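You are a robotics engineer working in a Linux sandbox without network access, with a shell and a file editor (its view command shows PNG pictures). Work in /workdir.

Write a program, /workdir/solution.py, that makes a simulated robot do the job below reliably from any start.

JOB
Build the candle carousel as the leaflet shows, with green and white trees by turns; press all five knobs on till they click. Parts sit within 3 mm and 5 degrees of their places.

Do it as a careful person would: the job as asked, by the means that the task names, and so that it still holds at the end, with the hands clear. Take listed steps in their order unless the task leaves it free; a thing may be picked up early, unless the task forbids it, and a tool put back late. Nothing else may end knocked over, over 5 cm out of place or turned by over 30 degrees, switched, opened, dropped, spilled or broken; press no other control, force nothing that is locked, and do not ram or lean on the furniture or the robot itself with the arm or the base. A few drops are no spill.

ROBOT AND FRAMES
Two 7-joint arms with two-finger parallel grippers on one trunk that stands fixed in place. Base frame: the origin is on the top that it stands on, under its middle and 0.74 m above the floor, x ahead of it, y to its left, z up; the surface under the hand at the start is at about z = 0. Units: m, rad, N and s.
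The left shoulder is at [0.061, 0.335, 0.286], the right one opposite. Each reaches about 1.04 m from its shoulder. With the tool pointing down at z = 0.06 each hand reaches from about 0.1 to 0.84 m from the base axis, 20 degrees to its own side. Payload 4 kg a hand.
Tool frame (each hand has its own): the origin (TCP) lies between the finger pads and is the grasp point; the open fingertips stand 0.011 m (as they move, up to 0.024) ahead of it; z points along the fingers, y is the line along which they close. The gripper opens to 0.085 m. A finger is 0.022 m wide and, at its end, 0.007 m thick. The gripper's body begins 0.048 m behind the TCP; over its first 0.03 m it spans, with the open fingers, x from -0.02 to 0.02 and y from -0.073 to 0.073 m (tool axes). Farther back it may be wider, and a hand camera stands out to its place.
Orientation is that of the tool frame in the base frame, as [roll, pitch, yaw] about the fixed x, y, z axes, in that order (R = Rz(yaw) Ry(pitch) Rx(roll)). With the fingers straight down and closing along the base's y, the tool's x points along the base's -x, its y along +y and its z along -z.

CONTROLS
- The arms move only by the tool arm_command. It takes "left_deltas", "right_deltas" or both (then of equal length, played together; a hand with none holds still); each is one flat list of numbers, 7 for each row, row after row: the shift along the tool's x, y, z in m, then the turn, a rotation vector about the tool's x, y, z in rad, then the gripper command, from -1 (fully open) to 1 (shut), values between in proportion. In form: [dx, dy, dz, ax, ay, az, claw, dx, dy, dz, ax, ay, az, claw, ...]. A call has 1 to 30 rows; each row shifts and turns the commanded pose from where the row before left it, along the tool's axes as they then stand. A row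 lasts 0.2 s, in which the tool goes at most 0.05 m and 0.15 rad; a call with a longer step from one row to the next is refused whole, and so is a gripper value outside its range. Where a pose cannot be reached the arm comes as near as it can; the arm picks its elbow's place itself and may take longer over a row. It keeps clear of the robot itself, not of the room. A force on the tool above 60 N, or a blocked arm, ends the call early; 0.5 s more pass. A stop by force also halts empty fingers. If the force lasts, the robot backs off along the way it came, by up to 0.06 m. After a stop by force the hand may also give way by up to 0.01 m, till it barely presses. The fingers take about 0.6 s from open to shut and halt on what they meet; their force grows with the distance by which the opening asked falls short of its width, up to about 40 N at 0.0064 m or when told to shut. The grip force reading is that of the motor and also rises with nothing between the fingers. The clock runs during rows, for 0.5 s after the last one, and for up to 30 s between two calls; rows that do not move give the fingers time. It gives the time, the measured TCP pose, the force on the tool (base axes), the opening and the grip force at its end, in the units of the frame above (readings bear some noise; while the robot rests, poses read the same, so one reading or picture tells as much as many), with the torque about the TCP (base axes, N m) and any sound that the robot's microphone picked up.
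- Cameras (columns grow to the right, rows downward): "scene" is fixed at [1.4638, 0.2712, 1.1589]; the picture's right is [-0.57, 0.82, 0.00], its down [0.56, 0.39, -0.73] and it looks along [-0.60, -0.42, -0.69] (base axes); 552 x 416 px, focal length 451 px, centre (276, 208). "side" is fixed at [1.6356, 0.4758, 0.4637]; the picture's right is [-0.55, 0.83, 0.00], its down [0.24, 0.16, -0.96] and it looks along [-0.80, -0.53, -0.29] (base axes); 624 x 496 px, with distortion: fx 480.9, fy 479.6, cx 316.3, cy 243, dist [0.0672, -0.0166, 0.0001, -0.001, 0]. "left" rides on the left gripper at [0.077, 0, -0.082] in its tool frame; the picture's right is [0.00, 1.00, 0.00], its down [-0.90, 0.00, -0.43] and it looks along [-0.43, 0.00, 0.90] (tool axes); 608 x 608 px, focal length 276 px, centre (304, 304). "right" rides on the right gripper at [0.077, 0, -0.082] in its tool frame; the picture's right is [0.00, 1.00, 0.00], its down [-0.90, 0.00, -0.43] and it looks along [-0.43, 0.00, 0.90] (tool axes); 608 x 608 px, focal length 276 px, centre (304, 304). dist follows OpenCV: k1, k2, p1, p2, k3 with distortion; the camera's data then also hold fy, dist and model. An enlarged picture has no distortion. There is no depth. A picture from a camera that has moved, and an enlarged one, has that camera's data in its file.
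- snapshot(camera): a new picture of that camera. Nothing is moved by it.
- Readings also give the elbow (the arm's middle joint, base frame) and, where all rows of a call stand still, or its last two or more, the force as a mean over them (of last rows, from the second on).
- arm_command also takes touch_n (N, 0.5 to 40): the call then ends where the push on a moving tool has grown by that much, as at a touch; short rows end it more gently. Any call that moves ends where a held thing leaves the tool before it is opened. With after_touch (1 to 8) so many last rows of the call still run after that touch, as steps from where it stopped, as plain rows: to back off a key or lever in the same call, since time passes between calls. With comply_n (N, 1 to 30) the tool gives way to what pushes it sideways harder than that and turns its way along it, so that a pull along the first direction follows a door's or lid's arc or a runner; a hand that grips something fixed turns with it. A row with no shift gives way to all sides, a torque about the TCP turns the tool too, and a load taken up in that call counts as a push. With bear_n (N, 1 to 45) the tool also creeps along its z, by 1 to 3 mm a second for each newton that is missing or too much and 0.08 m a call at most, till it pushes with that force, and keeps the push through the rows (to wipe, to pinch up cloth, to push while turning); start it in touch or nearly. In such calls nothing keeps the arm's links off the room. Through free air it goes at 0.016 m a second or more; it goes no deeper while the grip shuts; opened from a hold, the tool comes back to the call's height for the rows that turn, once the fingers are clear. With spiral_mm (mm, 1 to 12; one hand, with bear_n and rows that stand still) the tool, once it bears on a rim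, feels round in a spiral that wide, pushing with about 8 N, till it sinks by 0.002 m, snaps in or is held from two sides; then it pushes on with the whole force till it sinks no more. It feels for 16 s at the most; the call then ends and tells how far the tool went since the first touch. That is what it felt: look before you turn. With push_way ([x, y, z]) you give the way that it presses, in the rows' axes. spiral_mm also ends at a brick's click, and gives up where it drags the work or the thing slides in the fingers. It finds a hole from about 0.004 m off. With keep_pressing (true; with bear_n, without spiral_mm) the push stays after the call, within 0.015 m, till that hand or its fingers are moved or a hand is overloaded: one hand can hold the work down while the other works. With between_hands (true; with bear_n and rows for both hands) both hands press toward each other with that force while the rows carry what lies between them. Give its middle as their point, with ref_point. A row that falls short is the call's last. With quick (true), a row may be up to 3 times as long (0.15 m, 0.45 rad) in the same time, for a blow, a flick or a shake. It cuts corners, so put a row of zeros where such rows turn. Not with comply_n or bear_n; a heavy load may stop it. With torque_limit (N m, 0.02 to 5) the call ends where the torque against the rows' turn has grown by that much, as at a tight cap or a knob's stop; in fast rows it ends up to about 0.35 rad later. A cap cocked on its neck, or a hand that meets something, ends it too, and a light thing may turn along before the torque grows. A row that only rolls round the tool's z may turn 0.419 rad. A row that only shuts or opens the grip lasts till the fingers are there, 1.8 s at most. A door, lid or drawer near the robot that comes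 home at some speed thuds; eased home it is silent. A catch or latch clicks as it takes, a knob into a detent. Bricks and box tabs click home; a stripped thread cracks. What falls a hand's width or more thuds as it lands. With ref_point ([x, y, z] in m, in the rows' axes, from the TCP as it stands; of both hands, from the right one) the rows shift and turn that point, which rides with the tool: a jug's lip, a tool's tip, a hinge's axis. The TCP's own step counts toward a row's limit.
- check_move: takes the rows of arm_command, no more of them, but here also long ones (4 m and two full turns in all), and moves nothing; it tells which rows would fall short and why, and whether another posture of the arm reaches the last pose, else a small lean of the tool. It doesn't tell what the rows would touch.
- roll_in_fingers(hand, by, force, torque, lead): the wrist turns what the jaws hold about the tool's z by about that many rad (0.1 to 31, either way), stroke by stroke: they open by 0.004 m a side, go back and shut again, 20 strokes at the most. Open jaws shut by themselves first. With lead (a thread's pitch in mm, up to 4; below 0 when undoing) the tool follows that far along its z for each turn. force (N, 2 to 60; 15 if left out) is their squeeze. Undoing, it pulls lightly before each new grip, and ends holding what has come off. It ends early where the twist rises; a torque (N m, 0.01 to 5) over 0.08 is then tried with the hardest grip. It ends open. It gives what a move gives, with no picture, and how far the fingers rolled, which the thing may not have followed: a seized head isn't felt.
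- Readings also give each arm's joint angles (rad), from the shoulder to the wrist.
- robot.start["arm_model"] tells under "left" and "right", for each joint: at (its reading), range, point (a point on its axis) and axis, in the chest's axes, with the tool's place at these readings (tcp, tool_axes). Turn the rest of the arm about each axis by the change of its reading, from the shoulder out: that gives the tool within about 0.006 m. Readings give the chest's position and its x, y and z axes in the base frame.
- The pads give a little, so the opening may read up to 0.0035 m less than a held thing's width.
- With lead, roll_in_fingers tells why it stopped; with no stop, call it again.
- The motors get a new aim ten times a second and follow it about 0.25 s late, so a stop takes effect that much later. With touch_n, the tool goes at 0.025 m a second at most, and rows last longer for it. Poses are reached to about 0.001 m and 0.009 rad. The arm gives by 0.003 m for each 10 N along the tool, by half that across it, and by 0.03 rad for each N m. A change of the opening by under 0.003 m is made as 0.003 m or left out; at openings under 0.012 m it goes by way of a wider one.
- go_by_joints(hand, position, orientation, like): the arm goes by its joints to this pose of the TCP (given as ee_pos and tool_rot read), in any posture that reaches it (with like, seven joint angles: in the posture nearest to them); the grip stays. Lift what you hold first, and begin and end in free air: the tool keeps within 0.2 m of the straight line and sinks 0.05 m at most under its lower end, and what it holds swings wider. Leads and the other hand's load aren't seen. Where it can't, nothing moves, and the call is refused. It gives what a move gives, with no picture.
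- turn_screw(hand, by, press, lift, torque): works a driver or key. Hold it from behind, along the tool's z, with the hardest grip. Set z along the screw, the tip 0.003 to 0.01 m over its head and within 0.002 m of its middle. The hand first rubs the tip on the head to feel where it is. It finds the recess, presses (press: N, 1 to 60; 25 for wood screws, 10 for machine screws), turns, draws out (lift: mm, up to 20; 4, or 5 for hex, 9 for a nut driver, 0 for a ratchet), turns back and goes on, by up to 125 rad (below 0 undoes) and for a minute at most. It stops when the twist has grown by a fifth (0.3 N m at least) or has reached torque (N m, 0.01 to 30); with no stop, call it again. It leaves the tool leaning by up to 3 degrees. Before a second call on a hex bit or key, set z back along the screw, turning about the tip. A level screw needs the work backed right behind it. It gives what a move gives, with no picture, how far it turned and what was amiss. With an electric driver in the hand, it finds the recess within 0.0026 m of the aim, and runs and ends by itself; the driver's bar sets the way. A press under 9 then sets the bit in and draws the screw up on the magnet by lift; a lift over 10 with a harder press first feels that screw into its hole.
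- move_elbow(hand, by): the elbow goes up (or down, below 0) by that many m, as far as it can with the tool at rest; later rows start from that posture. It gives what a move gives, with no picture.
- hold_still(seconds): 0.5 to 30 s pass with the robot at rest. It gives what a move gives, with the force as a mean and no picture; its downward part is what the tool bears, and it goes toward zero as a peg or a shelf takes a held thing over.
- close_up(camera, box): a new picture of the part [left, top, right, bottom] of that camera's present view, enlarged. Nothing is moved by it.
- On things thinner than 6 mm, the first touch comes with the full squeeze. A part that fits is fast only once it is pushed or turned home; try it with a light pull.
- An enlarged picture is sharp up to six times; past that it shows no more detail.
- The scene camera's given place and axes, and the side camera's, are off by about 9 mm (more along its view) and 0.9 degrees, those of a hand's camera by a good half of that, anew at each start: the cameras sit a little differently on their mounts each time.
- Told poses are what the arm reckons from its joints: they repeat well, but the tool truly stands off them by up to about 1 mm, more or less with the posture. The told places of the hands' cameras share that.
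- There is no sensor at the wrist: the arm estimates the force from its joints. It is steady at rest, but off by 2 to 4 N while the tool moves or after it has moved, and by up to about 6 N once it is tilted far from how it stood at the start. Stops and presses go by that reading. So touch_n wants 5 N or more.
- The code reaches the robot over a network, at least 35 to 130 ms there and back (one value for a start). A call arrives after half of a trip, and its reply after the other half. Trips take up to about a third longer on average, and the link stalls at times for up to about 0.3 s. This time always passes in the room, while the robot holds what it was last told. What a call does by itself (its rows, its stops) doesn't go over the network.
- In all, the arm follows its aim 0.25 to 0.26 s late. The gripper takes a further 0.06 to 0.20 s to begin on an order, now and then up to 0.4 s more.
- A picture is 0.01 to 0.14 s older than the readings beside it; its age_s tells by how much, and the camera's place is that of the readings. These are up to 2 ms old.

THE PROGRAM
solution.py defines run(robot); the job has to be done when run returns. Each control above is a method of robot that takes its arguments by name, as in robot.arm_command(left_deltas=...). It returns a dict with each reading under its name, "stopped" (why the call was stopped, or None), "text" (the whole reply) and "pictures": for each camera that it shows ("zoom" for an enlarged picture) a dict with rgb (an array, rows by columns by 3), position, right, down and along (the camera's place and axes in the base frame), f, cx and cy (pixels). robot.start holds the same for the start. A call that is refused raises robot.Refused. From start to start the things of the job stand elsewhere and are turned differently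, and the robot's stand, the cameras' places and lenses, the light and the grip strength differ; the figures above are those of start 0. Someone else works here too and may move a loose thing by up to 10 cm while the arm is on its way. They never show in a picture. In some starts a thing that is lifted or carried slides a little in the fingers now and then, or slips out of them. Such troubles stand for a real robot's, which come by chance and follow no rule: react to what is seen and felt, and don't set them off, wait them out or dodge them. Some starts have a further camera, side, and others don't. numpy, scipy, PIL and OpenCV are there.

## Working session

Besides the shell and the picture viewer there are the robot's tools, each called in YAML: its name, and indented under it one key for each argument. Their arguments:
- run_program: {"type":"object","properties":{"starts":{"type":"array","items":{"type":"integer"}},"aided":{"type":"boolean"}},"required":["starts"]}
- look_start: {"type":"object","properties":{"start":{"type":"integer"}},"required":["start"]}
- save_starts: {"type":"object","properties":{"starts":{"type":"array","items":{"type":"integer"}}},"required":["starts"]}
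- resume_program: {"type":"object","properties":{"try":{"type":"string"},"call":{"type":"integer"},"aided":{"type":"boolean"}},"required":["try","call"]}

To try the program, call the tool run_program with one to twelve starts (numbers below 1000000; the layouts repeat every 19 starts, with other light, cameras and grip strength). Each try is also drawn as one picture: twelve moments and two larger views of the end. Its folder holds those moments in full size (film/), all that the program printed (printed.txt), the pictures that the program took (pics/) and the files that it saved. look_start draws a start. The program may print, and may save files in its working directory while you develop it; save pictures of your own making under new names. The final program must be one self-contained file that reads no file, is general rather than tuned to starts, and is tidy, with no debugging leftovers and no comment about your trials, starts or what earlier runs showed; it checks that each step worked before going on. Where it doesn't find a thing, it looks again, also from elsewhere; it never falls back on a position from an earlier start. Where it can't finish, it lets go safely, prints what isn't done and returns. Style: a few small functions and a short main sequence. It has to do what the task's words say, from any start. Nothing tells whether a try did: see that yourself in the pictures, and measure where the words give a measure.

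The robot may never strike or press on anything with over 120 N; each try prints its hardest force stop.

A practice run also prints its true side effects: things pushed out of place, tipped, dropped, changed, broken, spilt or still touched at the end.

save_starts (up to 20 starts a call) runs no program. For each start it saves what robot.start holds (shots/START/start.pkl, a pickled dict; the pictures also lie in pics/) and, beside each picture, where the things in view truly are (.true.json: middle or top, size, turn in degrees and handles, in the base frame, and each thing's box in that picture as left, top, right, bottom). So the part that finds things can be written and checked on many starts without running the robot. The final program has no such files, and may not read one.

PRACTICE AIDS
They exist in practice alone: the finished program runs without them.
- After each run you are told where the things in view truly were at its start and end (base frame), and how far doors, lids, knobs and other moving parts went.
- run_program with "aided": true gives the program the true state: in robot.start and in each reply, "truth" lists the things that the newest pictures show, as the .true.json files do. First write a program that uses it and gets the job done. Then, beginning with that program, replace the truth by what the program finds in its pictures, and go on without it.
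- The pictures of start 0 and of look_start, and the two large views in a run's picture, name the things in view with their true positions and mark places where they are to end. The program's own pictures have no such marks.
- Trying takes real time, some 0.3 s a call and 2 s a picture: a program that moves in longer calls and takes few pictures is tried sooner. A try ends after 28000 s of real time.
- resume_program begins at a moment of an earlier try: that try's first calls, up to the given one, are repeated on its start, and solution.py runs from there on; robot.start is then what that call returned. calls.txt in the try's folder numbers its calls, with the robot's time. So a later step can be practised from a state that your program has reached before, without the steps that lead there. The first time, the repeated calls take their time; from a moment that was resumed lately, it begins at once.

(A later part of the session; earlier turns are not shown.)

```bash
cd /workdir && cat src/f_*.py src/g_*.py; cat dev/debug.py; cat rs.sh mk.sh lg; cat dev/x1.py
```

```text
# ---------------------------------------------------------------- the workplace

KIT = {TURNTABLE: 1, ROOF: 1, FAN: 1, TOP_KNOB: 1, CANDLE: 4, GREEN_TREE: 2, WHITE_TREE: 2, PILLAR: 4, KNOB: 4}
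HOMES = {LARGE_TRAY: list(KIT)[:4], SMALL_TRAY: list(KIT)[4:]}
WOOD = np.array([190, 145, 90])  # each camera's colours are balanced so that the base looks like this
DECKS = np.array([0, 6, 15, 25.5, 119.5])  # table, trays, base, turntable, roof


class Bench:
    """Both arms and what is known of the things on the table."""

    def __init__(self, robot):
        self.left, self.right = self.arms = Arm(robot, "left"), Arm(robot, "right")
        self.parts = []

    def prepare(self):
        """Brings the arms into their working posture, calibrates their cameras and finds everything."""
        for arm in self.arms:
            arm.move(raised(arm.pose, max(370 - arm.pose[2, 3], 0)))
        for arm in self.arms:
            arm.unfold(arm.rest)
        self.find(BASE)
        for arm in self.right, self.left:
            self.calibrate(arm, self.all(BASE)[0])
        self.survey()

    def all(self, shape):
        return [part for part in self.parts if part.shape is shape]

    def loose(self, shape):
        return [part for part in self.all(shape) if not part.host]

    def relief(self, *without):
        return Relief(part for part in self.parts if part not in without and part.host not in self.arms)

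    def view(self, arm, point=None, radius=None):
        picture = arm.picture(point, radius)
        return View(picture, arm.pose @ arm.mount, arm.gains, self.parts + [arm.hand])

    def travel(self, arm, tool):
        """Takes the hand and its load over everything to a pose, with the other hand out of the way."""
        for other in self.arms:
            if other is not arm and norm(other.pose[:3, 3] - other.rest[:3, 3]) > 30:
                self.fly(other, other.rest)
        self.fly(arm, tool)

    def fly(self, arm, tool):
        relief = self.relief()
        body = np.vstack([put(part.local, part.shape.cloud(8)) for part in (arm.hand, arm.load) if part])
        tool = raised(tool, max(relief.lifts(put(tool, body), 4)[0] + 8, 0))
        for _ in range(3):
            route = plan_route(arm.shoulder, relief, body, arm.pose, tool)
            if arm.move(route[0], pause=0) and arm.move(*route[1:], pause=0) and arm.move(tool):
                return
            if "limit" in (arm.reply["stopped"] or ""):
                break
        raise Trouble(f"the {arm.name} hand cannot get where it should")

    def spots(self, centre, reach):
        """Places about the centre where something could rest."""
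        spots = grid(*[np.arange(-reach, reach, 2)] * 2, [0]) + centre * (1, 1, 0)
        relief = self.relief(*self.all(HOLDER))
        spots[:, 2], around_it = (relief.widened(margin).take(relief.cells(spots)) for margin in (2, 4))
        return spots[(abs(spots[:, 2:] - DECKS).min(1) < 0.4) & (around_it < spots[:, 2] + 1)]

    def look_from(self, arm, viewpoint, *zoom):
        """A view from high up, with the fingers out of the way."""
        self.travel(arm, viewpoint)
        arm.grip(85)
        return self.view(arm, *zoom)

    def overviews(self):
        """Yields views of the whole table."""
        for x, y, height in ((490, 260, 560), (490, -200, 560), (560, -300, 440), (560, 380, 440), (660, 80, 440)):
            arm = self.left if y > 0 else self.right
            yield self.look_from(arm, arm.viewpoint(np.array([x, y, 0]), height, -1.4 * arm.side, 0.35))

    def find(self, *shapes):
        """Finds large things on the table; known ones keep the like turn nearest to their old one."""
        best = {shape: (GOOD_MATCH, None) for shape in shapes}
        for count, view in enumerate(self.overviews()):
            view.screens = view.screens[-1:]
            spots = grid(*[range(-300, 300, 6)] * 2, [0]) + view.eye * (1, 1, 0)
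            for shape in shapes:
                best[shape] = max(best[shape], search(view, shape, spots, 6), key=lambda pair: pair[0])
            if count and all(part for _, part in best.values()):
                break
        for shape, (_, part) in best.items():
            if not part:
                raise Trouble(f"the {shape.name} is not to be seen")
            self.parts += [] if self.all(shape) else [part]
            known = self.all(shape)[0]
            turn = untwist(inv(known.pose) @ part.pose)[5]
            known.pose = part.pose @ spun(wrapped(turn, shape.period) - turn)

    def survey(self):
        """Finds afresh the base, the leaflet, the trays and all loose parts."""
        self.find(BASE, LEAFLET, *HOMES)
        self.parts = [part for part in self.parts if part.host or part.shape not in KIT]
        base, *trays = (self.all(shape)[0] for shape in (BASE, *HOMES))
        refit(self.look_down(base.middle, 0), base)
        for tray in trays:
            view = self.look_down(tray.middle, 0)
            locate(view, tray, 12, looseness(tray))
            self.spot(view, tray.middle, 140, HOMES[tray.shape])
        for turn, aside in ((0.7, 0), (-0.7, 0), (0, (0, -150, 0)), (0, (0, 150, 0)), (0, (-130, 0, 0))):
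            for point in (place.middle + aside for place in (base, *trays)):
                if any(len(self.all(shape)) < count for shape, count in KIT.items()):
                    self.spot(self.look_down(point, turn), point, 200, KIT)

    def look_down(self, point, turn):
        arm = min(self.arms, key=lambda arm: norm(arm.shoulder - point))
        return self.look_from(arm, arm.viewpoint(point, 400, turn, 0.2, -0.09), point, 200)

    def spot(self, view, centre, reach, shapes):
        """Adds the missing parts of these shapes that the view shows about the centre."""
        for shape in shapes:
            while len(self.all(shape)) < KIT[shape]:
                match, part = search(view, shape, self.spots(centre, reach), 2)
                if match < GOOD_MATCH:
                    break
                self.parts.append(part)
                view.screens.append(part)

    def calibrate(self, arm, base):
        """Finds how the hand's camera really sits, and its colour cast, from views of the base."""
        sights, colours = [], []
        for aside, distance, turn, tilt in ((0, 300, 0, 0), (0, 300, 1.3, 0), (90, 420, 0.6, 0.45),
                                            (0, 310, 0, 0.6), (-90, 420, -0.6, 0.45), (0, 300, -1.3, 0)):
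            point = base.middle + polar(aside, arm.bearing(base.middle) + turn + QUARTER)
            self.travel(arm, arm.viewpoint(point, distance, turn, tilt, 0.3 - 0.7 * tilt))
            view = self.view(arm, base.middle, 125)
            view.screens.remove(base)
            seen = max((Part(BASE, pose(view.camera[:3, 2] * depth) @ base.pose) for depth in range(-20, 21, 10)),
                       key=lambda trial: locate(view, trial, 24, (5, 5, 5, 0.01, 0.01, 0.03)))
            match, firmness = fit([view], seen, (20, 20, 20, 0.1, 0.1, 0.1), seen.pose)
            if match > GOOD_MATCH:
                spread = inv(firmness) + np.diag(np.square([0.3, 0.3, 0.3, 0.0015, 0.0015, 0.0015]))
                sights.append((view.camera, seen.pose, np.linalg.cholesky(inv(spread)).T))
                colours.extend(view.read(view.rgb, view.pixels(put(seen.pose, BASE.core))))
        if len(sights) < 4:
            raise Trouble(f"the {arm.name} camera does not see the base well enough")
        guess = spun(untwist(base.pose)[5], base.pose[:3, 3] * (1, 1, 0))

        def misfit(x):
            truly = guess @ spun(x[8], (*x[6:8], 0))
            errors = [weight @ untwist(inv(seen) @ camera @ inv(twist(x[:6])) @ inv(camera) @ truly)
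                      for camera, seen, weight in sights]
            return np.concatenate(errors + [x[:6] / (6, 6, 12, 0.012, 0.012, 0.012)])

        x = least_squares(misfit, np.zeros(9), loss="soft_l1", f_scale=2).x
        arm.mount, base.pose = arm.mount @ twist(x[:6]), guess @ spun(x[8], (*x[6:8], 0))
        arm.gains = WOOD / 255 / np.median(colours, 0)


# ---------------------------------------------------------------- handling

HOVER = 22  # a held part waits this far above its seat while the camera looks at both
TOUCH = 6


def clearance(bench, tool, *carried):
    """How far the tool must rise from this pose for these things on it to be above all that is near."""
    points = put(tool, np.vstack([put(part.local, part.shape.cloud(4)) for part in carried]))
    return max(bench.relief().lifts(points, 4)[0], 0)


def choose(bench, parts, goal):
    """The arm, part and grasp that bring one of the parts to the goal pose most easily, or None."""
    bound, best = 20.0, None
    for part in sorted(parts, key=lambda part: norm(part.middle - goal[:3, 3])):
        relief = bench.relief(part)
        for arm in sorted(bench.arms, key=lambda arm: norm(arm.shoulder - part.middle)):
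            cost, grasp = plan_transfer(arm.shoulder, relief, part, goal, bound)
            if grasp is not None:
                bound, best = cost - 1.5, (arm, part, grasp)
    return best


def centred(local):
    """A part's pose in the tool frame once the pads have pushed its axis into the plane between them."""
    axis = local[:3, 2]
    lean = Rotation.from_rotvec(np.cross(axis, unit(axis * (1, 0, 1)))).as_matrix()
    return pose(local[:3, 3] * (1, 0, 1), lean @ local[:3, :3])


def reach_around(bench, arm, part, grasp):
    """Looks at the part from above, goes down around it and grips it."""
    width, hold, expected = part.shape.grip[0], inv(part.pose) @ grasp, part.middle
    height = clearance(bench, grasp, Part(hand(width + PLAY), np.eye(4))) + 15
    arm.grip(width + PLAY)
    bench.travel(arm, raised(grasp, height))
    view = bench.view(arm, part.middle, part.shape.size + 25)
    if locate(view, part, 10, looseness(part)) < GOOD_MATCH:
        raise Trouble(f"the {part.shape.name} is not where it was")
    grasp = part.pose @ hold
    if norm(part.middle - expected) > 3 and bench.relief(part).lifts(put(grasp, arm.hand.shape.cloud(4)), 1) > 0:
        raise Trouble(f"there is no room for the fingers beside the {part.shape.name}")
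    arm.move(raised(grasp, height), raised(grasp, height - 8), pause=1)
    if arm.lower(grasp, 5):
        arm.grip(0)
        if abs(arm.opening - width) < 2.5:
            return
    back_off(bench, arm, part)
    raise Trouble(f"the fingers did not get hold of the {part.shape.name}")


def back_off(bench, arm, part):
    """Opens the fingers around the part and lifts the hand clear."""
    arm.grip(part.shape.grip[0] + PLAY)
    arm.move(raised(arm.pose, clearance(bench, arm.pose, arm.hand) + 15))


def take(bench, arm, part, grasp):
    reach_around(bench, arm, part, grasp)
    arm.load, arm.origin = part, part.pose
    if part.shape is PILLAR and part.pose[2, 2] > 0.99 and len(bench.all(HOLDER)) < 4:
        bench.parts.append(Part(HOLDER, part.pose, bench.all(SMALL_TRAY)[0]))
    part.attach(arm, arm.pose @ centred(inv(arm.pose) @ part.pose))


def release(bench, arm, host=None):
    part, arm.load = arm.load, None
    part.attach(host, part.pose)
    back_off(bench, arm, part)


def holds(arm):
    return arm.load and abs(arm.opening - arm.load.shape.grip[0]) < 2.5


def set_down(bench, arm, place):
    """Puts the held part down loose, in this pose or one like it."""
    if holds(arm):
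        cost, landing = plan_landing(arm.shoulder, bench.relief(), arm.load, place)
        tool = (landing if cost < np.inf else place) @ inv(arm.load.local)
        bench.travel(arm, raised(tool, clearance(bench, tool, arm.hand, arm.load) + 15))
        arm.lower(raised(tool, 12), 5)
        arm.lower(raised(tool, -0.5), 1.5)
    release(bench, arm)


def stage(bench, shape, goal):
    """Moves a part to a free place, in a pose from which it can be brought to the goal."""
    relief, tray = bench.relief(), bench.all(LARGE_TRAY)[0]
    spots = bench.spots(tray.middle, 100)[::37]
    spots = spots[relief.widened(int(shape.size) + 25).take(relief.cells(spots)) < 13]
    for spot in sorted(spots, key=lambda spot: norm(spot - goal[:3, 3]))[:20:5]:
        for rest in (rest for tilt in (0, *shape.lies[:1]) for rest in resting_poses(shape, tilt, 5)[::3]):
            place = pose(spot) @ rest
            plan = choose(bench, [Part(shape, place)], goal) and choose(bench, bench.loose(shape), place)
            if plan:
                take(bench, *plan)
                return set_down(bench, plan[0], place)
    raise Trouble(f"no {shape.name} lies so that it can be put in place")


def sight(bench, arm, goal):
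    """Measures the held part and the goal's host in one picture."""
    part = arm.load
    if not holds(arm):
        raise Trouble(f"the {part.shape.name} slipped out of the fingers")
    view = bench.view(arm, (part.pose[:3, 3] + goal.pose[:3, 3]) / 2, max(part.shape.size + 20, 65))
    match = locate(view, part, 4, (0.7, 0.3, 0.3, 0.01, 0.02, 0.02), arm.pose)
    if min(match, refit(view, goal.host)) < GOOD_MATCH:
        raise Trouble(f"the {part.shape.name} and its place are not both to be seen")


def insert(bench, arm, goal):
    """Carries the held part over the goal and lowers it until it sits."""
    part = arm.load
    cost, goal.pose = plan_landing(arm.shoulder, bench.relief(), part, goal.pose)
    if cost == np.inf:
        raise Trouble(f"the {part.shape.name} is held the wrong way")
    tool = goal.pose @ inv(part.local)
    entry = max(clearance(bench, tool, part), 8)
    bench.travel(arm, raised(tool, entry + HOVER))
    for _ in range(3):
        sight(bench, arm, goal)
        tool = goal.pose @ inv(part.local)
        arm.move(raised(tool, entry + HOVER), raised(tool, entry + 6), pause=1)
        arm.move(raised(tool, entry + 3), pause=1)
        arm.heard = ""
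        arm.lower(raised(tool, -0.7), 1.5)
        if "snap" in arm.heard or arm.pose[2, 3] < tool[2, 3] + (4.5 if part.shape in (KNOB, TOP_KNOB) else 2.5):
            return
        arm.move(raised(tool, entry + HOVER))
    raise Trouble(f"the {part.shape.name} does not go into its place")


def press(arm):
    """Bears down harder and harder until a click is heard."""
    for force in (10, 14, 18, 23, 30, 37, 45):
        if "snap" in arm.heard:
            return
        arm.send([np.zeros(6)] * 6, bear_n=force, push_way=(-arm.pose[2, :3]).tolist())
    if "snap" not in arm.heard:
        raise Trouble("the knob does not click")


def confirm(bench, arm, part, goal):
    """Checks in a picture that the part sits at the goal, and looks from other sides if it seems not to."""
    for turn in (None, 0.0, 1.2, -1.2):
        if turn is not None:
            bench.travel(arm, arm.viewpoint(goal.middle, 230, turn, 0, 0.5))
        part.pose = goal.pose
        match = refit(bench.view(arm, part.middle, max(part.shape.size + 25, 65)), part)
        if match > GOOD_MATCH and norm(part.middle - goal.middle) < 3:
            return
    part.attach(None, part.pose)
    raise Trouble(f"the {part.shape.name} does not sit in its place")


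def install(bench, shape, host, seat):
    """Brings a part of this shape to its seat on the host, trying anew when something goes amiss."""
    goal = Part(shape, host.pose @ seat, host)
    for _ in range(3):
        try:
            plan = choose(bench, bench.loose(shape), goal.pose)
            if not plan:
                stage(bench, shape, goal.pose)
                continue
            arm, part, _ = plan
            take(bench, *plan)
            insert(bench, arm, goal)
            if shape in (KNOB, TOP_KNOB):
                press(arm)
            release(bench, arm, host)
            confirm(bench, arm, part, goal)
            return part
        except Trouble as trouble:
            print(f"{trouble}; looking again")
            let_go(bench)
            bench.survey()
    raise Trouble(f"the {shape.name} could not be put in place")


def let_go(bench):
    for arm in bench.arms:
        if arm.load:
            set_down(bench, arm, arm.origin)


def swing(bench, turntable, aim):
    """Turns the turntable by its shaft until it stands at this angle to the base."""
    arm = bench.left
    for _ in range(3):
        angle = wrapped(aim - untwist(turntable.local)[5])
        if abs(angle) < 0.05:
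            return
        bearing = arm.bearing(turntable.middle)
        grasp = tool_pose([*put(turntable.pose, 124 * UP)[0], bearing - angle / 2, 0, 0])
        reach_around(bench, arm, turntable, grasp)
        shaft = pose(arm.pose[:3, 3])
        arm.move(*(shaft @ spun(angle * share) @ inv(shaft) @ arm.pose for share in (0.5, 1)))
        turntable.pose = turntable.pose @ spun(angle)
        back_off(bench, arm, turntable)
        refit(bench.view(arm, turntable.middle, 100), turntable, 0.6)


def plant_trees(bench, turntable):
    """Fills the two pegs that the right hand reaches best, turns the turntable round and fills the others."""
    start = round(untwist(turntable.local)[5] / QUARTER) * QUARTER
    pegs = sorted(PEGS, key=lambda peg: norm(put(turntable.pose, peg)[0] - bench.right.shoulder))
    for pair in pegs[:2], pegs[2:]:
        for peg in pair:
            install(bench, GREEN_TREE if abs(peg[0]) > 1 else WHITE_TREE, turntable, pose(peg))
        swing(bench, turntable, start + np.pi)


def build(bench):
    base = bench.all(BASE)[0]
    turntable = install(bench, TURNTABLE, base, pose(19 * UP))
    plant_trees(bench, turntable)
    for socket in SOCKETS:
        install(bench, PILLAR, base, pose(socket + 2.5 * UP))
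    for place in RINGS:
        install(bench, CANDLE, base, pose(place))
    roof = install(bench, ROOF, base, pose(113.5 * UP))
    for hole in around(63, QUARTER / 2, 6):
        install(bench, KNOB, Part(PILLAR_TIP, roof.pose @ pose(hole), roof), pose())
    fan = install(bench, FAN, Part(SPINDLE, roof.pose @ pose(27.9 * UP), roof), pose())
    install(bench, TOP_KNOB, fan, pose(24.6 * UP))


def run(robot):
    bench = Bench(robot)
    bench.prepare()
    build(bench)


# ======== development hooks (not part of the final file)
import pickle as _pk, time as _tm, traceback as _tb, sys as _sys
_log = open('log.txt', 'w'); _n = [0]; _t0 = _tm.time(); _last = {}
def note(*a): print(*a, file=_log, flush=True)
def _d(T): return '%s tilt %.1f dir %.0f yaw %.1f' % (T[:3, 3].round(1).tolist(), np.degrees(np.arccos(np.clip(T[2, 2], -1, 1))), np.degrees(np.arctan2(T[1, 2], T[0, 2])), np.degrees(np.arctan2(T[1, 0], T[0, 0])))
def _s(T): x = state_of(T); return '%s %s' % (x[:3].round(1).tolist(), np.degrees(x[3:]).round(1).tolist())
_view = Bench.view
def _v(self, arm, *a, **k):
    keep = {}; pic0 = arm.picture
    def pic(*a, **k): keep['p'] = pic0(*a, **k); return keep['p']
    arm.picture = pic
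    try: v = _view(self, arm, *a, **k)
    finally: del arm.picture
    _n[0] += 1; v.tag = 'v%03d' % _n[0]; p = keep['p']
    cv2.imwrite(v.tag + '.jpg', p['rgb'][:, :, ::-1], [cv2.IMWRITE_JPEG_QUALITY, 97, cv2.IMWRITE_JPEG_SAMPLING_FACTOR, cv2.IMWRITE_JPEG_SAMPLING_FACTOR_444])
    v.info = dict(pic={k: x for k, x in p.items() if k != 'rgb'}, camera=v.camera, gains=arm.gains, tool=arm.pose, opening=arm.opening, arm=arm.name, parts=[(q.shape.name, q.pose, q.host in self.arms) for q in self.parts], fits=[], truth=_last.get('truth'))
    _pk.dump(v.info, open(v.tag + '.pkl', 'wb')); note(v.tag, arm.name, 'by', _sys._getframe(1).f_code.co_name, 'zoom %.1f' % (p['f'] / 275.8), 'real %.0f' % (_tm.time() - _t0))
    return v
Bench.view = _v
def _truth(part):
    best = None
    for t in _last.get('truth') or []:
        if part.shape.name.split()[-1] in t['name'] and 'centre' in t:
            e = part.middle - np.array(t['centre']) * 1e3
            if best is None or norm(e) < norm(best[0]): best = e, t
    return '' if best is None else 'TRUE err %s tilt %s yaw %s' % (best[0].round(1).tolist(), best[1]['tilt'], best[1]['yaw'])
def _rec(view, part, before, m, what):
    view.info['fits'].append((part.shape.name, before, part.pose, m)); _pk.dump(view.info, open(view.tag + '.pkl', 'wb'))
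    note('   ', what, view.tag, part.shape.name, 'm %.2f' % m + (' tint %.2f' % view.tint(part)[0] if part.shape.core is not None else ''), _d(part.pose), 'moved', (part.pose[:3, 3] - before[:3, 3]).round(1).tolist(), _truth(part))
_locate = locate
def locate(view, part, *a, **k):
    before = part.pose.copy(); m = _locate(view, part, *a, **k)
    if _sys._getframe(1).f_code.co_name not in ('<lambda>', 'refit'): _rec(view, part, before, m, 'locate')
    return m
_search = search
def search(view, shape, *a, **k):
    t = _tm.time(); m, part = _search(view, shape, *a, **k)
    if part: _rec(view, part, part.pose, m, 'search %.1fs' % (_tm.time() - t))
    else: note('    search', shape.name, 'nothing')
    return m, part
_choose = choose
def choose(bench, parts, goal):
    t = _tm.time(); r = _choose(bench, parts, goal); note('CHOOSE', parts and parts[0].shape.name, 'goal', _d(goal), r and (r[0].name, _d(r[1].pose), 'grasp', _s(r[2])), '%.1fs' % (_tm.time() - t)); return r
_refit = refit
def refit(view, part, *a):
    before = part.local.copy(); m = _refit(view, part, *a); _rec(view, part, part.pose @ inv(part.local) @ before, m, 'refit'); return m
_find_turn = find_turn
def find_turn(view, part, span):
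    before = part.pose; _find_turn(view, part, span); note('    turn', view.tag, '%.1f' % np.degrees(untwist(inv(before) @ part.pose)[5]), _d(part.pose), _truth(part))
_print = print
def print(*a, **k):
    if 'file' not in k: _print('PRINT', *a, file=_log, flush=True)
    _print(*a, **k)
_SH = {s.name: s for s in list(globals().values()) if isinstance(s, Shape)}
_STATE = None; _calls = [0]; _done = [0]
_install = install
def install(bench, shape, host, seat, *a, **k):
    if _STATE:
        for p in bench.all(shape):
            if p.host and norm(p.pose[:3, 3] - (host.pose @ seat)[:3, 3]) < 8: return p
    part = _install(bench, shape, host, seat, *a, **k)
    H = lambda p: p.host if p.host is None or p.host in bench.parts else p.host.host
    st = dict(parts=[(p.shape.name, (inv(H(p).pose) @ p.pose if p.host else p.local).tolist(), bench.parts.index(H(p)) if p.host else None) for p in bench.parts], arms=[(a.mount.tolist(), a.gains.tolist(), a.claw) for a in bench.arms], lens={a.name: {k: a.lens[k] for k in ('f', 'cx', 'cy')} for a in bench.arms}, shoulders=[a.shoulder.tolist() for a in bench.arms])
    open('state_%d.txt' % _calls[0], 'w').write(repr(st).replace('np.float64', 'float')); note('DONE', shape.name, 'call', _calls[0], _truth(part))
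    return part
_prepare = Bench.prepare
def _p(self):
    if not _STATE: return _prepare(self)
    self.parts = [Part(_SH[n], np.array(T)) for n, T, h in _STATE['parts']]
    for p, (n, T, h) in zip(self.parts, _STATE['parts']): p.host = None if h is None else self.parts[h]
    for a, (m, g, c), sh in zip(self.arms, _STATE['arms'], _STATE['shoulders']): a.mount, a.gains, a.claw, a.shoulder = np.array(m), np.array(g), c, np.array(sh); a.hand.shape = hand(round(a.opening))
Bench.prepare = _p
_read = Arm.read
def _r(self, reply):
    if reply.get('truth'): _last['truth'] = reply['truth']
    return _read(self, reply)
Arm.read = _r
_send = Arm.send
def _sd(self, moves, **o):
    aim = self.pose
    for m in moves: aim = aim @ twist(m)
    ok = _send(self, moves, **o); r = self.reply
    std = ('stopped', 'text', 't', 'pictures', 'truth', 'chest position', 'chest axes')
    extra = {k: v for k, v in r.items() if k not in std and not k.startswith(('left', 'right', 'stop'))}
    note(' ', self.name[0], 't%.0f' % r['t'], len(moves), o or '', _s(self.pose), 'err', (self.pose[:3, 3] - aim[:3, 3]).round(1).tolist(), 'F', r[self.name + '_force'], 'w %.1f' % self.opening, 'q', np.round(r[self.name + '_joint angles'], 1).tolist(), (r['stopped'] or '')[:110], extra or '', 'by', _sys._getframe(3 if _sys._getframe(1).f_code.co_name == '<genexpr>' else 2).f_code.co_name)
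    return ok
Arm.send = _sd
_cal = Bench.calibrate
def _c(self, arm, base):
    m = arm.mount; _cal(self, arm, base); note('CAL', arm.name, (untwist(inv(m) @ arm.mount) * [1, 1, 1, 1e3, 1e3, 1e3]).round(1).tolist(), _d(base.pose), _truth(base), 'gains', arm.gains.round(2))
Bench.calibrate = _c
_run = run
def run(robot):
    if _STATE:
        robot.start.setdefault('pictures', {}); robot.start.setdefault('chest position', [0, 0, 0]); robot.start.setdefault('arm_model', {k: dict(point=[[0, 0, 0]] * 2) for k in ('left', 'right')})
        for k, l in _STATE['lens'].items(): robot.start['pictures'][k] = dict(l, rgb=np.zeros((608, 608, 3)), position=[0, 0, 0], right=[1, 0, 0], down=[0, 1, 0], along=[0, 0, 1])
        robot.start.update({k: v for k, v in robot.hold_still(seconds=0.5).items() if k != 'pictures'})
    for name in ('snapshot', 'close_up', 'arm_command', 'go_by_joints', 'hold_still'):
        def wrap(f):
            def g(**k):
                r = f(**k); _calls[0] += 1
                if r.get('truth'): _last['truth'] = r['truth']
                return r
            return g
        try: setattr(robot, name, wrap(getattr(robot, name)))
        except Exception as e: note('nowrap', e)
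    try: _run(robot)
    except Exception: note(_tb.format_exc()); print(_tb.format_exc()[-300:])
    note('real', _tm.time() - _t0)
#!/bin/bash
# rs.sh RUNDIR CALL [extra]
cd /workdir; (echo -n "_STATE = "; cat runs/$1/state_$2.txt; echo; echo "_calls[0] = $2"; [ -n "$3" ] && cat $3) > dev/extra.py; ./mk.sh dev/extra.py
#!/bin/bash
cd /workdir; cat src/[a-z]_*.py > clean.py; if [ "$1" = final ]; then cp clean.py solution.py; else cat clean.py dev/debug.py $1 > solution.py; fi; python3 -m py_compile solution.py; wc -l clean.py
#!/bin/bash
# lg RUN START FROM_PATTERN [N]
sed -n "/$3/,\$p" /workdir/runs/$1_start$2/log.txt | sed 's/moved \[0.0, 0.0, 0.0\]//; s/ q \[[^]]*\]//; s/-0\.0\b/0/g; s/\.0\b//g; s/, / /g; s/  */ /g' | head -${4:-1000} | cut -c1-${5:-260}
def plant_trees(*a): pass
```

resume_program:
  try: "014_start13"
  call: 381
  aided: true

```text
start 13: the program ran to its end; ended at 1170 s after 233 calls; force stops 0; side effects: none; picture: runs/015_start13/film.png
truly, at the start (base frame, m): carousel base middle [0.601, -0.025, 0.017], turned 91.0 degrees; carousel turntable middle [0.545, 0.173, 0.084], turned 0.0 degrees; wooden tree middle [0.591, -0.405, 0.033], turned 0.0 degrees; carousel pillar middle [0.524, -0.404, 0.063], turned 0.0 degrees; carousel candle middle [0.724, -0.406, 0.015], turned 0.0 degrees; wooden tree middle [0.593, -0.293, 0.033], turned -53.0 degrees; carousel pillar middle [0.525, -0.338, 0.063], turned 0.0 degrees; carousel candle middle [0.725, -0.339, 0.015], turned 0.0 degrees; wooden tree middle [0.591, -0.338, 0.033], turned 0.0 degrees; carousel pillar middle [0.525, -0.271, 0.063], turned 0.0 degrees; carousel candle middle [0.725, -0.272, 0.015], turned 0.0 degrees; wooden tree middle [0.612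, -0.187, 0.033], turned -168.0 degrees; carousel pillar middle [0.526, -0.204, 0.063], turned 0.0 degrees; carousel candle middle [0.726, -0.206, 0.015], turned 0.0 degrees; carousel roof middle [0.554, 0.327, 0.016], turned 90.0 degrees; carousel fan middle [0.69, 0.21, 0.018], turned 0.0 degrees
truly, at the end (base frame, m): carousel base middle [0.602, -0.025, 0.017], turned 91.0 degrees; carousel turntable middle [0.602, -0.025, 0.097], turned 1.0 degrees; wooden tree middle [0.57, -0.025, 0.053], turned 136.0 degrees; carousel pillar middle [0.647, -0.068, 0.073], turned 0.0 degrees; carousel candle middle [0.603, -0.102, 0.025], turned -173.0 degrees; wooden tree middle [0.603, -0.057, 0.053], turned -144.0 degrees; carousel pillar middle [0.558, -0.069, 0.073], turned 0.0 degrees; carousel candle middle [0.524, -0.026, 0.025], turned 86.0 degrees; wooden tree middle [0.635, -0.024, 0.053], turned 61.0 degrees; carousel pillar middle [0.558, 0.019, 0.073], turned 1.0 degrees; carousel candle middle [0.6, 0.054, 0.025], turned 20.0 degrees; wooden tree middle [0.601, 0.008, 0.053], turned 14.0 degrees; carousel pillar middle [0.646, 0.021, 0.073], turned -46.0 degrees; carousel candle middle [0.68, -0.024, 0.025], turned 88.0 degrees; carousel roof middle [0.602, -0.025, 0.123], turned 1.0 degrees; carousel fan middle [0.69, 0.21, 0.018], turned 0.0 degrees
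the knob does not click; looking again
the knob does not click; looking again
the knob does not click; looking again
^^^^^^^^^^^^^^^^^^^^^^^^^^^^^^^^^^^^
  File "solution.py", line 1178, in install
    part = _install(bench, shape, host, seat, *a, **k)
  File "solution.py", line 1061, in install
    raise Trouble(f"the {shape.name} could not be put in place")
<run_path>.Trouble: the knob could not be put in place
```

```bash
cd /workdir; ./lg 015 13 CHOOSE 70 230 | grep -v 'by fly'
```

```text
CHOOSE knob goal [645.8 -69.4 118.3] tilt 0.2 dir 25 yaw -89 ('right' '[658.2 -217.4 6] tilt 0 dir -94 yaw 0' 'grasp' '[658.2 -217.4 32] [0 0 0]') 0.3s
 r t707 1 [470 -429.7 369.2] [-0.1 0.1 0] err [-0.1 0 0] F [-0.5 -0.2 -1.7] w 28.4 by reach_around
v001 right by reach_around zoom 3.8 real 732
 locate v001 knob m 0.34 tint 1.00 [658.5 -217 6] tilt 0 dir 25 yaw 0.1 moved [0.3 0.5 0] 
 r t730 3 [658.9 -217.7 39] [0.4 0.1 -0.2] err [0.4 -0.7 0] F [0.7 0.7 -0.7] w 28.4 by reach_around
 r t732 5 {'touch_n': 6} [658.4 -216.3 32.2] [-0.1 0.1 -0.2] err [-0.1 0.7 0.2] F [0.7 0.5 -1.4] w 28.4 by lower
 r t733 1 [658.5 -216.3 32.4] [-0.1 0.1 -0.1] err [0.1 0 0.2] F [0.7 0.6 -1.1] w 17.7 by reach_around
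v002 right by sight zoom 2.4 real 747
 locate v002 knob m 0.48 tint 1.00 [646.8 -69.7 149.2] tilt 0.4 dir -21 yaw -74 moved [0.5 -0.1 -0.1] 
 refit v002 base m 0.38 tint 0.00 [602.1 -25.5 -0.4] tilt 0.1 dir 99 yaw 0.7 moved [1.2 -0.2 0] TRUE err [1.1 -0.5 -0.4] tilt 0 yaw 91
 refit v002 roof m 0.55 tint 0.00 [601.9 -25.9 112.4] tilt 0.2 dir 36 yaw -89 moved [0.1 -0.2 0] TRUE err [0.9 -0.9 -0.6] tilt 0 yaw 1
 refit v002 pillar's tip m 0.32 [647.3 -69.1 118.3] tilt 0.2 dir 35 yaw -89 moved [0.1 0.6 0] 
 r t740 3 [647.2 -68.7 160] [-74.1 0 0.2] err [0.4 0.2 -0.3] F [-0.5 -0.3 -1.1] w 17.7 by insert
 r t742 2 [646.3 -69.5 157.9] [-74.2 -0.1 0.2] err [-0.5 -0.6 0.6] F [0.7 -0.5 -0.5] w 17.7 by insert
 r t745 13 {'touch_n': 6} [647.7 -68 146.8] [-74.1 0.1 0.1] err [0.9 0.9 2.6] F [0.6 -1.2 4.1] w 17.7 by lower
 r t746 6 {'bear_n': 10 'push_way': [-0.0019999986666669333 0.001592649731182057 0.9999967317307428]} [648.3 -67.8 146.6] [-74.1 0.3 0.1] err [0.6 0.2 -0.2] F [-1.2 -1.1 10.4] w 17.7 by install
 r t748 6 {'bear_n': 14 'push_way': [-0.0019999986666669337 0.0055926132503008995 0.9999823611856192]} [648.4 -67.4 145.3] [-74.1 0.4 0.1] err [0.1 0.4 -1.3] F [-1.2 -1.2 12.8] w 17.7 {'heard': 'snap'} by install
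 r t750 1 [648 -67.4 145.4] [-74.1 0.3 0.1] err [-0.4 0 0.1] F [-0.2 -0.5 -0.9] w 28.4 by back_off
 r t751 4 [647.7 -68.3 150.3] [-74.1 0.3 0.1] err [-0.3 -0.9 -10.1] F [-0.7 -1.1 -0.3] w 28.4 by back_off
v003 right by confirm zoom 2.1 real 796
 refit v003 base m 0.37 tint 0.00 [602.4 -25.5 -0.4] tilt 0.1 dir 100 yaw 0.8 moved [0.3 0.1 0] TRUE err [1.4 -0.4 -0.4] tilt 0 yaw 91
 refit v003 roof m 0.46 tint 0.00 [602.2 -25.8 112.4] tilt 0.1 dir 41 yaw -88.5 moved [0 0.1 0] TRUE err [1.2 -0.7 -0.6] tilt 0 yaw 1
 refit v003 pillar's tip m 0.00 [648 -68.4 118.4] tilt 0.1 dir 41 yaw -88.5 moved [0 0 0] 
 refit v003 knob m 0.45 tint 1.00 [647.7 -68.9 118.4] tilt 0.1 dir 39 yaw -73.5 moved [-0.3 -0.4 0] 
DONE knob call 406 
CHOOSE knob goal [645.5 20 118.3] tilt 0.1 dir 41 yaw -88.5 ('right' '[658 -273 6] tilt 0 dir -131 yaw 0' 'grasp' '[655.8 -273 32.9] [0 0 5]') 0.2s
v004 right by reach_around zoom 3.8 real 803
 locate v004 knob m 0.33 tint 1.00 [658.2 -272.7 6] tilt 0 dir -63 yaw 0 moved [0.3 0.3 0] 
 r t760 3 [656.3 -272.2 40.2] [-0.1 -0.3 5] err [0.2 0.5 0.4] F [1.2 1 0.4] w 28.4 by reach_around
 r t761 5 {'touch_n': 6} [655.9 -272.9 32.9] [-0.2 0.1 5.3] err [-0.2 -0.2 0.1] F [0.9 0.9 0.1] w 28.4 by lower
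 r t762 1 [655.9 -272.9 32.9] [-0.2 0.1 5.3] err [0 0 0] F [0.8 0.9 0] w 18 by reach_around
v005 right by sight zoom 2.5 real 821
 locate v005 knob m 0.43 tint 1.00 [645.3 20.4 150.1] tilt 0.4 dir 47 yaw 31.6 moved [-0.1 0.4 0] 
 refit v005 base m 0.41 tint 0.00 [601.9 -24.9 -0.4] tilt 0.1 dir 91 yaw 0.1 moved [-0.5 0.5 0] TRUE err [0.9 0.1 -0.4] tilt 0 yaw 91
 refit v005 roof m 0.39 tint 1.00 [600.8 -25.8 112.4] tilt 0.1 dir 39 yaw -88.7 moved [-0.9 -0.6 0] TRUE err [-0.1 -0.8 -0.6] tilt 0 yaw 1
 refit v005 pillar's tip m 0.28 [644.6 19.4 118.3] tilt 0.1 dir 39 yaw -88.7 moved [0.2 -0.3 0] 
 r t772 3 [643.1 17.5 160.7] [30.9 0.1 5.6] err [0.4 -0.2 -0.1] F [-0.1 0 0.9] w 18 by insert
 r t773 2 [643.2 18 156.9] [31.2 0.4 5.2] err [0.5 0.3 -0.9] F [0.2 1.2 0.3] w 18 by insert
 r t776 12 {'touch_n': 6} [642.1 18 147.4] [31.3 -0.1 5.6] err [-0.6 0.3 2.9] F [1.3 1.3 3] w 18 by lower
 r t778 6 {'bear_n': 10 'push_way': [-0.09784320997617733 -0.0015850111161074473 0.9952005797834521]} [642.7 18.5 146.3] [31.3 -0.2 5.8] err [0.6 0.5 -1.1] F [0.3 0 9.2] w 18 {'heard': 'snap'} by install
 r t779 1 [642.3 18.3 146.1] [31.3 -0.1 5.8] err [-0.4 -0.2 -0.2] F [0.5 0 0.2] w 28.1 by back_off
 r t780 4 [641.5 17.5 153.9] [31.3 -0.1 5.8] err [-0.8 -0.8 -7.2] F [0.5 0.3 -2.8] w 28.1 by back_off
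v006 right by confirm zoom 2.2 real 856
 refit v006 base m 0.40 tint 0.00 [601.9 -24.8 -0.4] tilt 0.1 dir 83 yaw 0 moved [0.1 0.1 0] TRUE err [1 0.2 -0.4] tilt 0 yaw 91
 refit v006 roof m 0.46 tint 1.00 [601.1 -25.7 112.4] tilt 0.1 dir 38 yaw -88.7 moved [0.1 0 0] TRUE err [0.1 -0.7 -0.6] tilt 0 yaw 1
 refit v006 pillar's tip m 0.00 [644.8 19.5 118.2] tilt 0.1 dir 38 yaw -88.7 
 refit v006 knob m 0.53 tint 1.00 [644.7 19.2 118.2] tilt 0.1 dir 38 yaw 31.3 moved [-0.1 -0.2 0] 
DONE knob call 424 
CHOOSE knob goal [555.5 17.8 118.4] tilt 0.1 dir 38 yaw -88.7 ('right' '[634.1 -355.6 6] tilt 0 dir 56 yaw 0' 'grasp' '[634.1 -355.6 32] [0 0 0]') 0.2s
v007 right by reach_around zoom 3.8 real 865
```

View /workdir/runs/015_start13/film.png

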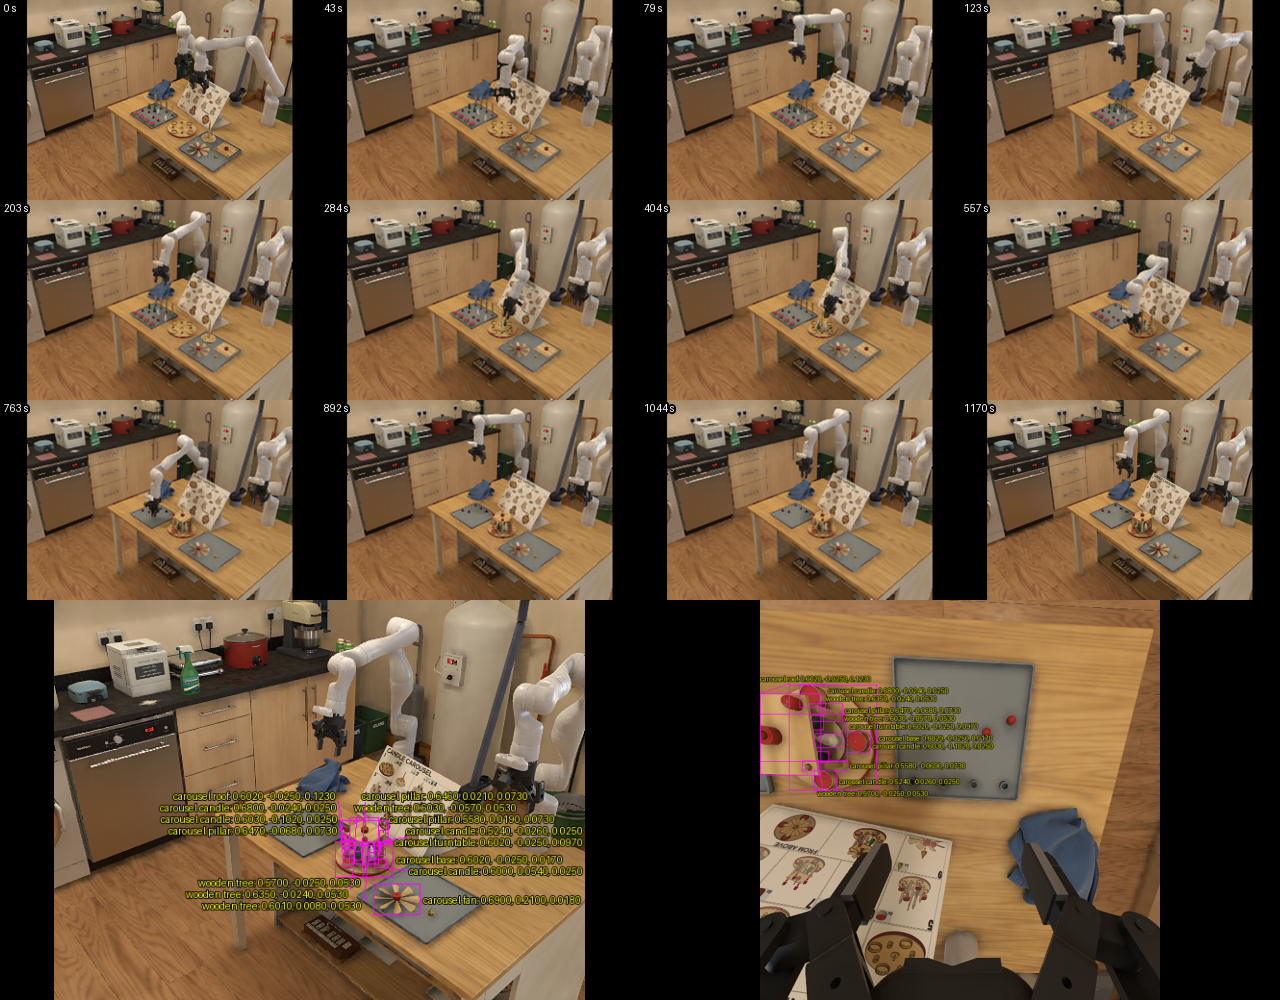

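```bash
cd /workdir && ./lg 015 13 v007 2000 250 | grep -E "sight|locate v0.. knob|tip|lower|install|PRINT|CHOOSE|back_off" | sed "s/'push_way': \[[^]]*\]//" | head -70
```

```text
 locate v007 knob m 0.35 tint 1.00 [634.5 -355.8 6] tilt 0 dir 69 yaw 0.1 moved [0.4 -0.2 0] 
 r t792 5 {'touch_n': 6} [634.5 -355.8 31.4] [-0.3 0.1 0.3] err [0 0 -0.6] F [0.1 1.6 -0.4] w 28.1 by lower
v008 right by sight zoom 2.4 real 883
 locate v008 knob m 0.47 tint 1.00 [556.6 18.3 149.6] tilt 0.2 dir -46 yaw 16.2 moved [0 0.5 -0.1] 
 refit v008 pillar's tip m 0.33 [556.5 18.4 118.4] tilt 0.1 dir 53 yaw -88.9 moved [0.6 0.3 0] 
 r t808 12 {'touch_n': 6} [556.7 18.1 146] [15.9 0.3 0.5] err [0.2 0.3 2.8] F [-0.5 -0.7 1.9] w 17.7 by lower
 r t809 6 {'bear_n': 10 } [558 18.7 145.7] [15.9 0.4 0.8] err [1.3 0.6 -0.3] F [0.1 -0.1 9.8] w 17.7 by install
 r t811 6 {'bear_n': 14 } [558.7 19.4 143.6] [16 0.5 1] err [0.7 0.7 -2.1] F [0 0.7 12.3] w 17.7 by install
 r t813 6 {'bear_n': 18 } [559.6 20.1 143.7] [15.9 0.4 1.1] err [0.9 0.7 0.1] F [-0.9 -0.4 19] w 17.7 by install
 r t814 6 {'bear_n': 23 } [559.6 19.9 143.6] [15.9 0.4 1.2] err [0 -0.2 -0.1] F [-1.6 -0.5 22.6] w 17.7 by install
 r t816 6 {'bear_n': 30 } [560.3 20.3 143.6] [15.9 0.4 1.3] err [0.7 0.4 0] F [-2.5 -0.5 29.5] w 17.7 by install
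 r t818 6 {'bear_n': 37 } [560.8 20.7 143.7] [15.9 0.5 1.4] err [0.5 0.4 0.1] F [-3.4 -1 36.3] w 17.7 by install
 r t820 6 {'bear_n': 45 } [561.3 21.6 143.6] [15.9 0.5 1.5] err [0.5 0.9 -0.1] F [-4.5 -1.9 45.5] w 17.7 by install
PRINT the knob does not click; looking again
 r t831 4 {'touch_n': 6} [633.6 -356.2 43.1] [-0.3 0.1 0.3] err [-0.7 0.1 -0.5] F [1.1 0.5 -0.1] w 17.7 by lower
 r t834 12 {'touch_n': 6} [634.5 -356.4 31.9] [-0.3 -0.2 0.7] err [0.2 -0.1 0.8] F [0.2 0 0.1] w 17.7 by lower
 r t835 1 [634.4 -356.4 31.8] [-0.3 -0.2 0.7] err [-0.1 0 -0.1] F [0.2 0 0.1] w 28.1 by back_off
 r t837 5 [635.3 -356.2 56.2] [-0.2 -0.2 0.7] err [0.9 0.2 -0.4] F [1.2 -1.1 -0.7] w 28.1 by back_off
CHOOSE knob goal [556.8 19 118.8] tilt 0 dir -16 yaw 15.4 ('right' '[632.8 -356.3 6] tilt 0 dir 124 yaw 0' 'grasp' '[632.8 -356.3 32] [0 0 0]') 0.2s
 locate v014 knob m 0.35 tint 1.00 [633.6 -357 6] tilt 0 dir -22 yaw -0.1 moved [0.8 -0.6 0] 
 r t924 5 {'touch_n': 6} [634.1 -356.8 32.3] [-0.3 -0.3 0] err [0.5 0.2 0.3] F [1.1 0.6 0.2] w 27.5 by lower
v015 right by sight zoom 2.4 real 1146
 locate v015 knob m 0.47 tint 1.00 [557.6 19.5 150.1] tilt 0.4 dir 51 yaw 15.5 moved [0.1 0.5 -0.1] 
 refit v015 pillar's tip m 0.28 [559.1 19.4 118.8] tilt 0 dir -156 yaw -89.5 moved [0.6 -0.1 0] 
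 r t939 12 {'touch_n': 6} [560 19.2 146.8] [15.8 0.5 0] err [0.6 0.2 2.4] F [-1.8 -1.1 3.1] w 17.7 by lower
 r t941 6 {'bear_n': 10 } [561.1 20.2 146.5] [15.8 0.6 0.3] err [1.1 1 -0.3] F [-2.5 -1.6 10.2] w 17.7 by install
 r t943 6 {'bear_n': 14 } [562.1 20.8 146.3] [15.8 0.7 0.6] err [1 0.6 -0.2] F [-2.5 -1.2 13.6] w 17.7 by install
 r t944 6 {'bear_n': 18 } [562.4 20.7 143.8] [15.8 0.7 0.8] err [0.3 -0.1 -2.5] F [-2 -0.6 16.6] w 17.7 by install
 r t946 6 {'bear_n': 23 } [563.5 21.5 143.9] [15.8 0.7 0.8] err [1.1 0.8 0.1] F [-3.1 -1.3 22.6] w 17.7 by install
 r t948 6 {'bear_n': 30 } [564 21.9 143.8] [15.7 0.6 0.9] err [0.5 0.4 -0.1] F [-4.3 -1.6 30.5] w 17.7 by install
 r t950 6 {'bear_n': 37 } [564.1 22 143.5] [15.7 0.7 1] err [0.1 0.1 -0.3] F [-5.5 -2.2 37.3] w 17.7 by install
 r t952 6 {'bear_n': 45 } [564.7 22.7 143.4] [15.5 0.7 1] err [0.6 0.7 -0.1] F [-7.8 -3.3 45.7] w 17.7 by install
PRINT the knob does not click; looking again
 r t963 4 {'touch_n': 6} [633.3 -357.4 44.1] [-0.6 0 0.1] err [-0.5 0 -0.3] F [-1.6 0.3 -1.2] w 17.7 by lower
 r t966 12 {'touch_n': 6} [634.7 -357.6 32] [-0.6 0 0.1] err [0.9 -0.2 0.1] F [0.7 -2.1 -0.6] w 17.7 by lower
 r t967 1 [634.8 -357.6 32] [-0.1 0 0.1] err [0.1 0 0] F [0.8 -1.3 -0.3] w 28.1 by back_off
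 r t968 5 [634.4 -357.4 57.3] [-0.1 0 0.1] err [-0.4 0.2 0] F [-0.3 -1 -2.6] w 28.1 by back_off
CHOOSE knob goal [559.4 19 118.8] tilt 0 dir -156 yaw 15.9 ('right' '[632.7 -356.9 6] tilt 0 dir 86 yaw 0' 'grasp' '[632.7 -356.9 32] [0 0 0]') 0.2s
 locate v021 knob m 0.36 tint 1.00 [633.7 -357.3 6] tilt 0 dir 54 yaw -0.1 moved [1 -0.4 0] 
 r t1053 5 {'touch_n': 6} [633.7 -357.2 32] [0 -0.3 0.2] err [0 0.1 0] F [-1 -0.6 -0.5] w 28.4 by lower
v022 right by sight zoom 2.4 real 1400
 locate v022 knob m 0.47 tint 1.00 [559.4 19.6 150.8] tilt 0.1 dir -12 yaw 15.8 moved [0.2 0.6 -0.1] 
 refit v022 pillar's tip m 0.39 [558.9 18.1 118.7] tilt 0.1 dir -173 yaw -89.3 moved [0 -0.3 0] 
 r t1068 12 {'touch_n': 6} [558.3 17.9 146.7] [15.5 0 1] err [-0.3 0.4 2.6] F [-2.3 -1.5 3.9] w 17.7 by lower
 r t1070 6 {'bear_n': 10 } [559.7 18.2 146.4] [15.5 0.1 1.3] err [1.4 0.3 -0.3] F [-3 -1.5 10.4] w 17.7 by install
 r t1072 6 {'bear_n': 14 } [560.4 18.6 146.2] [15.5 0.2 1.5] err [0.7 0.4 -0.2] F [-2.7 -1.2 13.7] w 17.7 by install
 r t1074 6 {'bear_n': 18 } [560.8 19.4 143.9] [15.5 0.2 1.8] err [0.4 0.8 -2.3] F [-2.4 -0.8 16.6] w 17.7 by install
 r t1075 6 {'bear_n': 23 } [561.7 20 143.9] [15.5 0.3 1.8] err [0.9 0.6 0] F [-2.7 -1.2 23.4] w 17.7 by install
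 r t1077 6 {'bear_n': 30 } [562.6 20.6 143.6] [15.5 0.3 1.9] err [0.9 0.6 -0.3] F [-4.1 -1.6 30.9] w 17.7 by install
 r t1079 6 {'bear_n': 37 } [563.1 20.7 143.6] [15.5 0.4 2] err [0.5 0.1 0] F [-5.1 -1.8 37.7] w 17.7 by install
 r t1080 6 {'bear_n': 45 } [563.2 21.5 143.6] [15.4 0.4 2.1] err [0.1 0.8 0] F [-6.7 -2.9 45.7] w 17.7 by install
PRINT the knob does not click; looking again
 r t1092 4 {'touch_n': 6} [633.8 -358.1 44.1] [0 0 0.3] err [0.5 -0.3 0] F [-1.4 0.4 1.5] w 17.7 by lower
 r t1095 12 {'touch_n': 6} [633 -358.2 31.9] [-0.5 0 0.3] err [-0.3 -0.4 0.3] F [-1.2 -0.2 0.6] w 17.7 by lower
 r t1096 1 [632.9 -358.2 31.9] [-0.6 0 0.3] err [-0.1 0 0] F [-1.3 -0.2 0.7] w 28.1 by back_off
 r t1098 4 [632.7 -358.4 46.4] [-0.5 0 0.3] err [-0.2 -0.2 -0.5] F [-0.4 -1.7 -0.2] w 28.1 by back_off
 install(bench KNOB Part(PILLAR_TIP roof.pose @ pose(hole) roof) pose())
 File "solution.py" line 1178 in install
 part = _install(bench shape host seat *a **k)
 File "solution.py" line 1061 in install
PRINT ^^^^^^^^^^^^^^^^^^^^^^^^^^^^^^^^^^^^
 File "solution.py" line 1178 in install
 part = _install(bench shape host seat *a **k)
 File "solution.py" line 1061 in install
```

```bash
cd /workdir && sed -n '398,410p' runs/015_start13/calls.txt | cut -c1-400; ls runs/015_start13 | head -30; ./lg 015 13 "t748" 14 250
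```

```text
398 739.1 s arm_command
399 739.2 s close_up
400 740.5 s arm_command
401 741.5 s arm_command
402 744.7 s arm_command
403 746.5 s arm_command
404 748.2 s arm_command
405 749.8 s arm_command
406 751.2 s arm_command
407 751.3 s close_up
408 752.7 s arm_command
409 756.6 s arm_command
410 758.1 s arm_command
calls.txt
film
film.png
log.txt
pics
printed.txt
solution.py
state_406.txt
state_424.txt
v001.jpg
v001.pkl
v002.jpg
v002.pkl
v003.jpg
v003.pkl
v004.jpg
v004.pkl
v005.jpg
v005.pkl
v006.jpg
v006.pkl
v007.jpg
v007.pkl
v008.jpg
v008.pkl
v009.jpg
v009.pkl
v010.jpg
v010.pkl
v011.jpg
 r t748 6 {'bear_n': 14 'push_way': [-0.0019999986666669337 0.0055926132503008995 0.9999823611856192]} [648.4 -67.4 145.3] [-74.1 0.4 0.1] err [0.1 0.4 -1.3] F [-1.2 -1.2 12.8] w 17.7 {'heard': 'snap'} by install
 r t750 1 [648 -67.4 145.4] [-74.1 0.3 0.1] err [-0.4 0 0.1] F [-0.2 -0.5 -0.9] w 28.4 by back_off
 r t751 4 [647.7 -68.3 150.3] [-74.1 0.3 0.1] err [-0.3 -0.9 -10.1] F [-0.7 -1.1 -0.3] w 28.4 by back_off
v003 right by confirm zoom 2.1 real 796
 refit v003 base m 0.37 tint 0.00 [602.4 -25.5 -0.4] tilt 0.1 dir 100 yaw 0.8 moved [0.3 0.1 0] TRUE err [1.4 -0.4 -0.4] tilt 0 yaw 91
 refit v003 roof m 0.46 tint 0.00 [602.2 -25.8 112.4] tilt 0.1 dir 41 yaw -88.5 moved [0 0.1 0] TRUE err [1.2 -0.7 -0.6] tilt 0 yaw 1
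 refit v003 pillar's tip m 0.00 [648 -68.4 118.4] tilt 0.1 dir 41 yaw -88.5 moved [0 0 0] 
 refit v003 knob m 0.45 tint 1.00 [647.7 -68.9 118.4] tilt 0.1 dir 39 yaw -73.5 moved [-0.3 -0.4 0] 
DONE knob call 406 
CHOOSE knob goal [645.5 20 118.3] tilt 0.1 dir 41 yaw -88.5 ('right' '[658 -273 6] tilt 0 dir -131 yaw 0' 'grasp' '[655.8 -273 32.9] [0 0 5]') 0.2s
 r t753 2 [647.2 -68.6 174.9] [-74.1 0.3 0.1] err [-0.5 -0.3 0] F [-0.1 0.1 -0.4] w 28.4 by fly
 r t757 17 [654.9 -272.6 63.4] [0 0.2 4.8] err [-0.9 0.4 0.3] F [-0.9 0.4 -0.8] w 28.4 by fly
 r t758 4 [655.2 -272.8 46.8] [-0.2 0 4.6] err [-0.6 0.2 -1.1] F [-0.3 0.8 -0.2] w 28.4 by fly
v004 right by reach_around zoom 3.8 real 803
```

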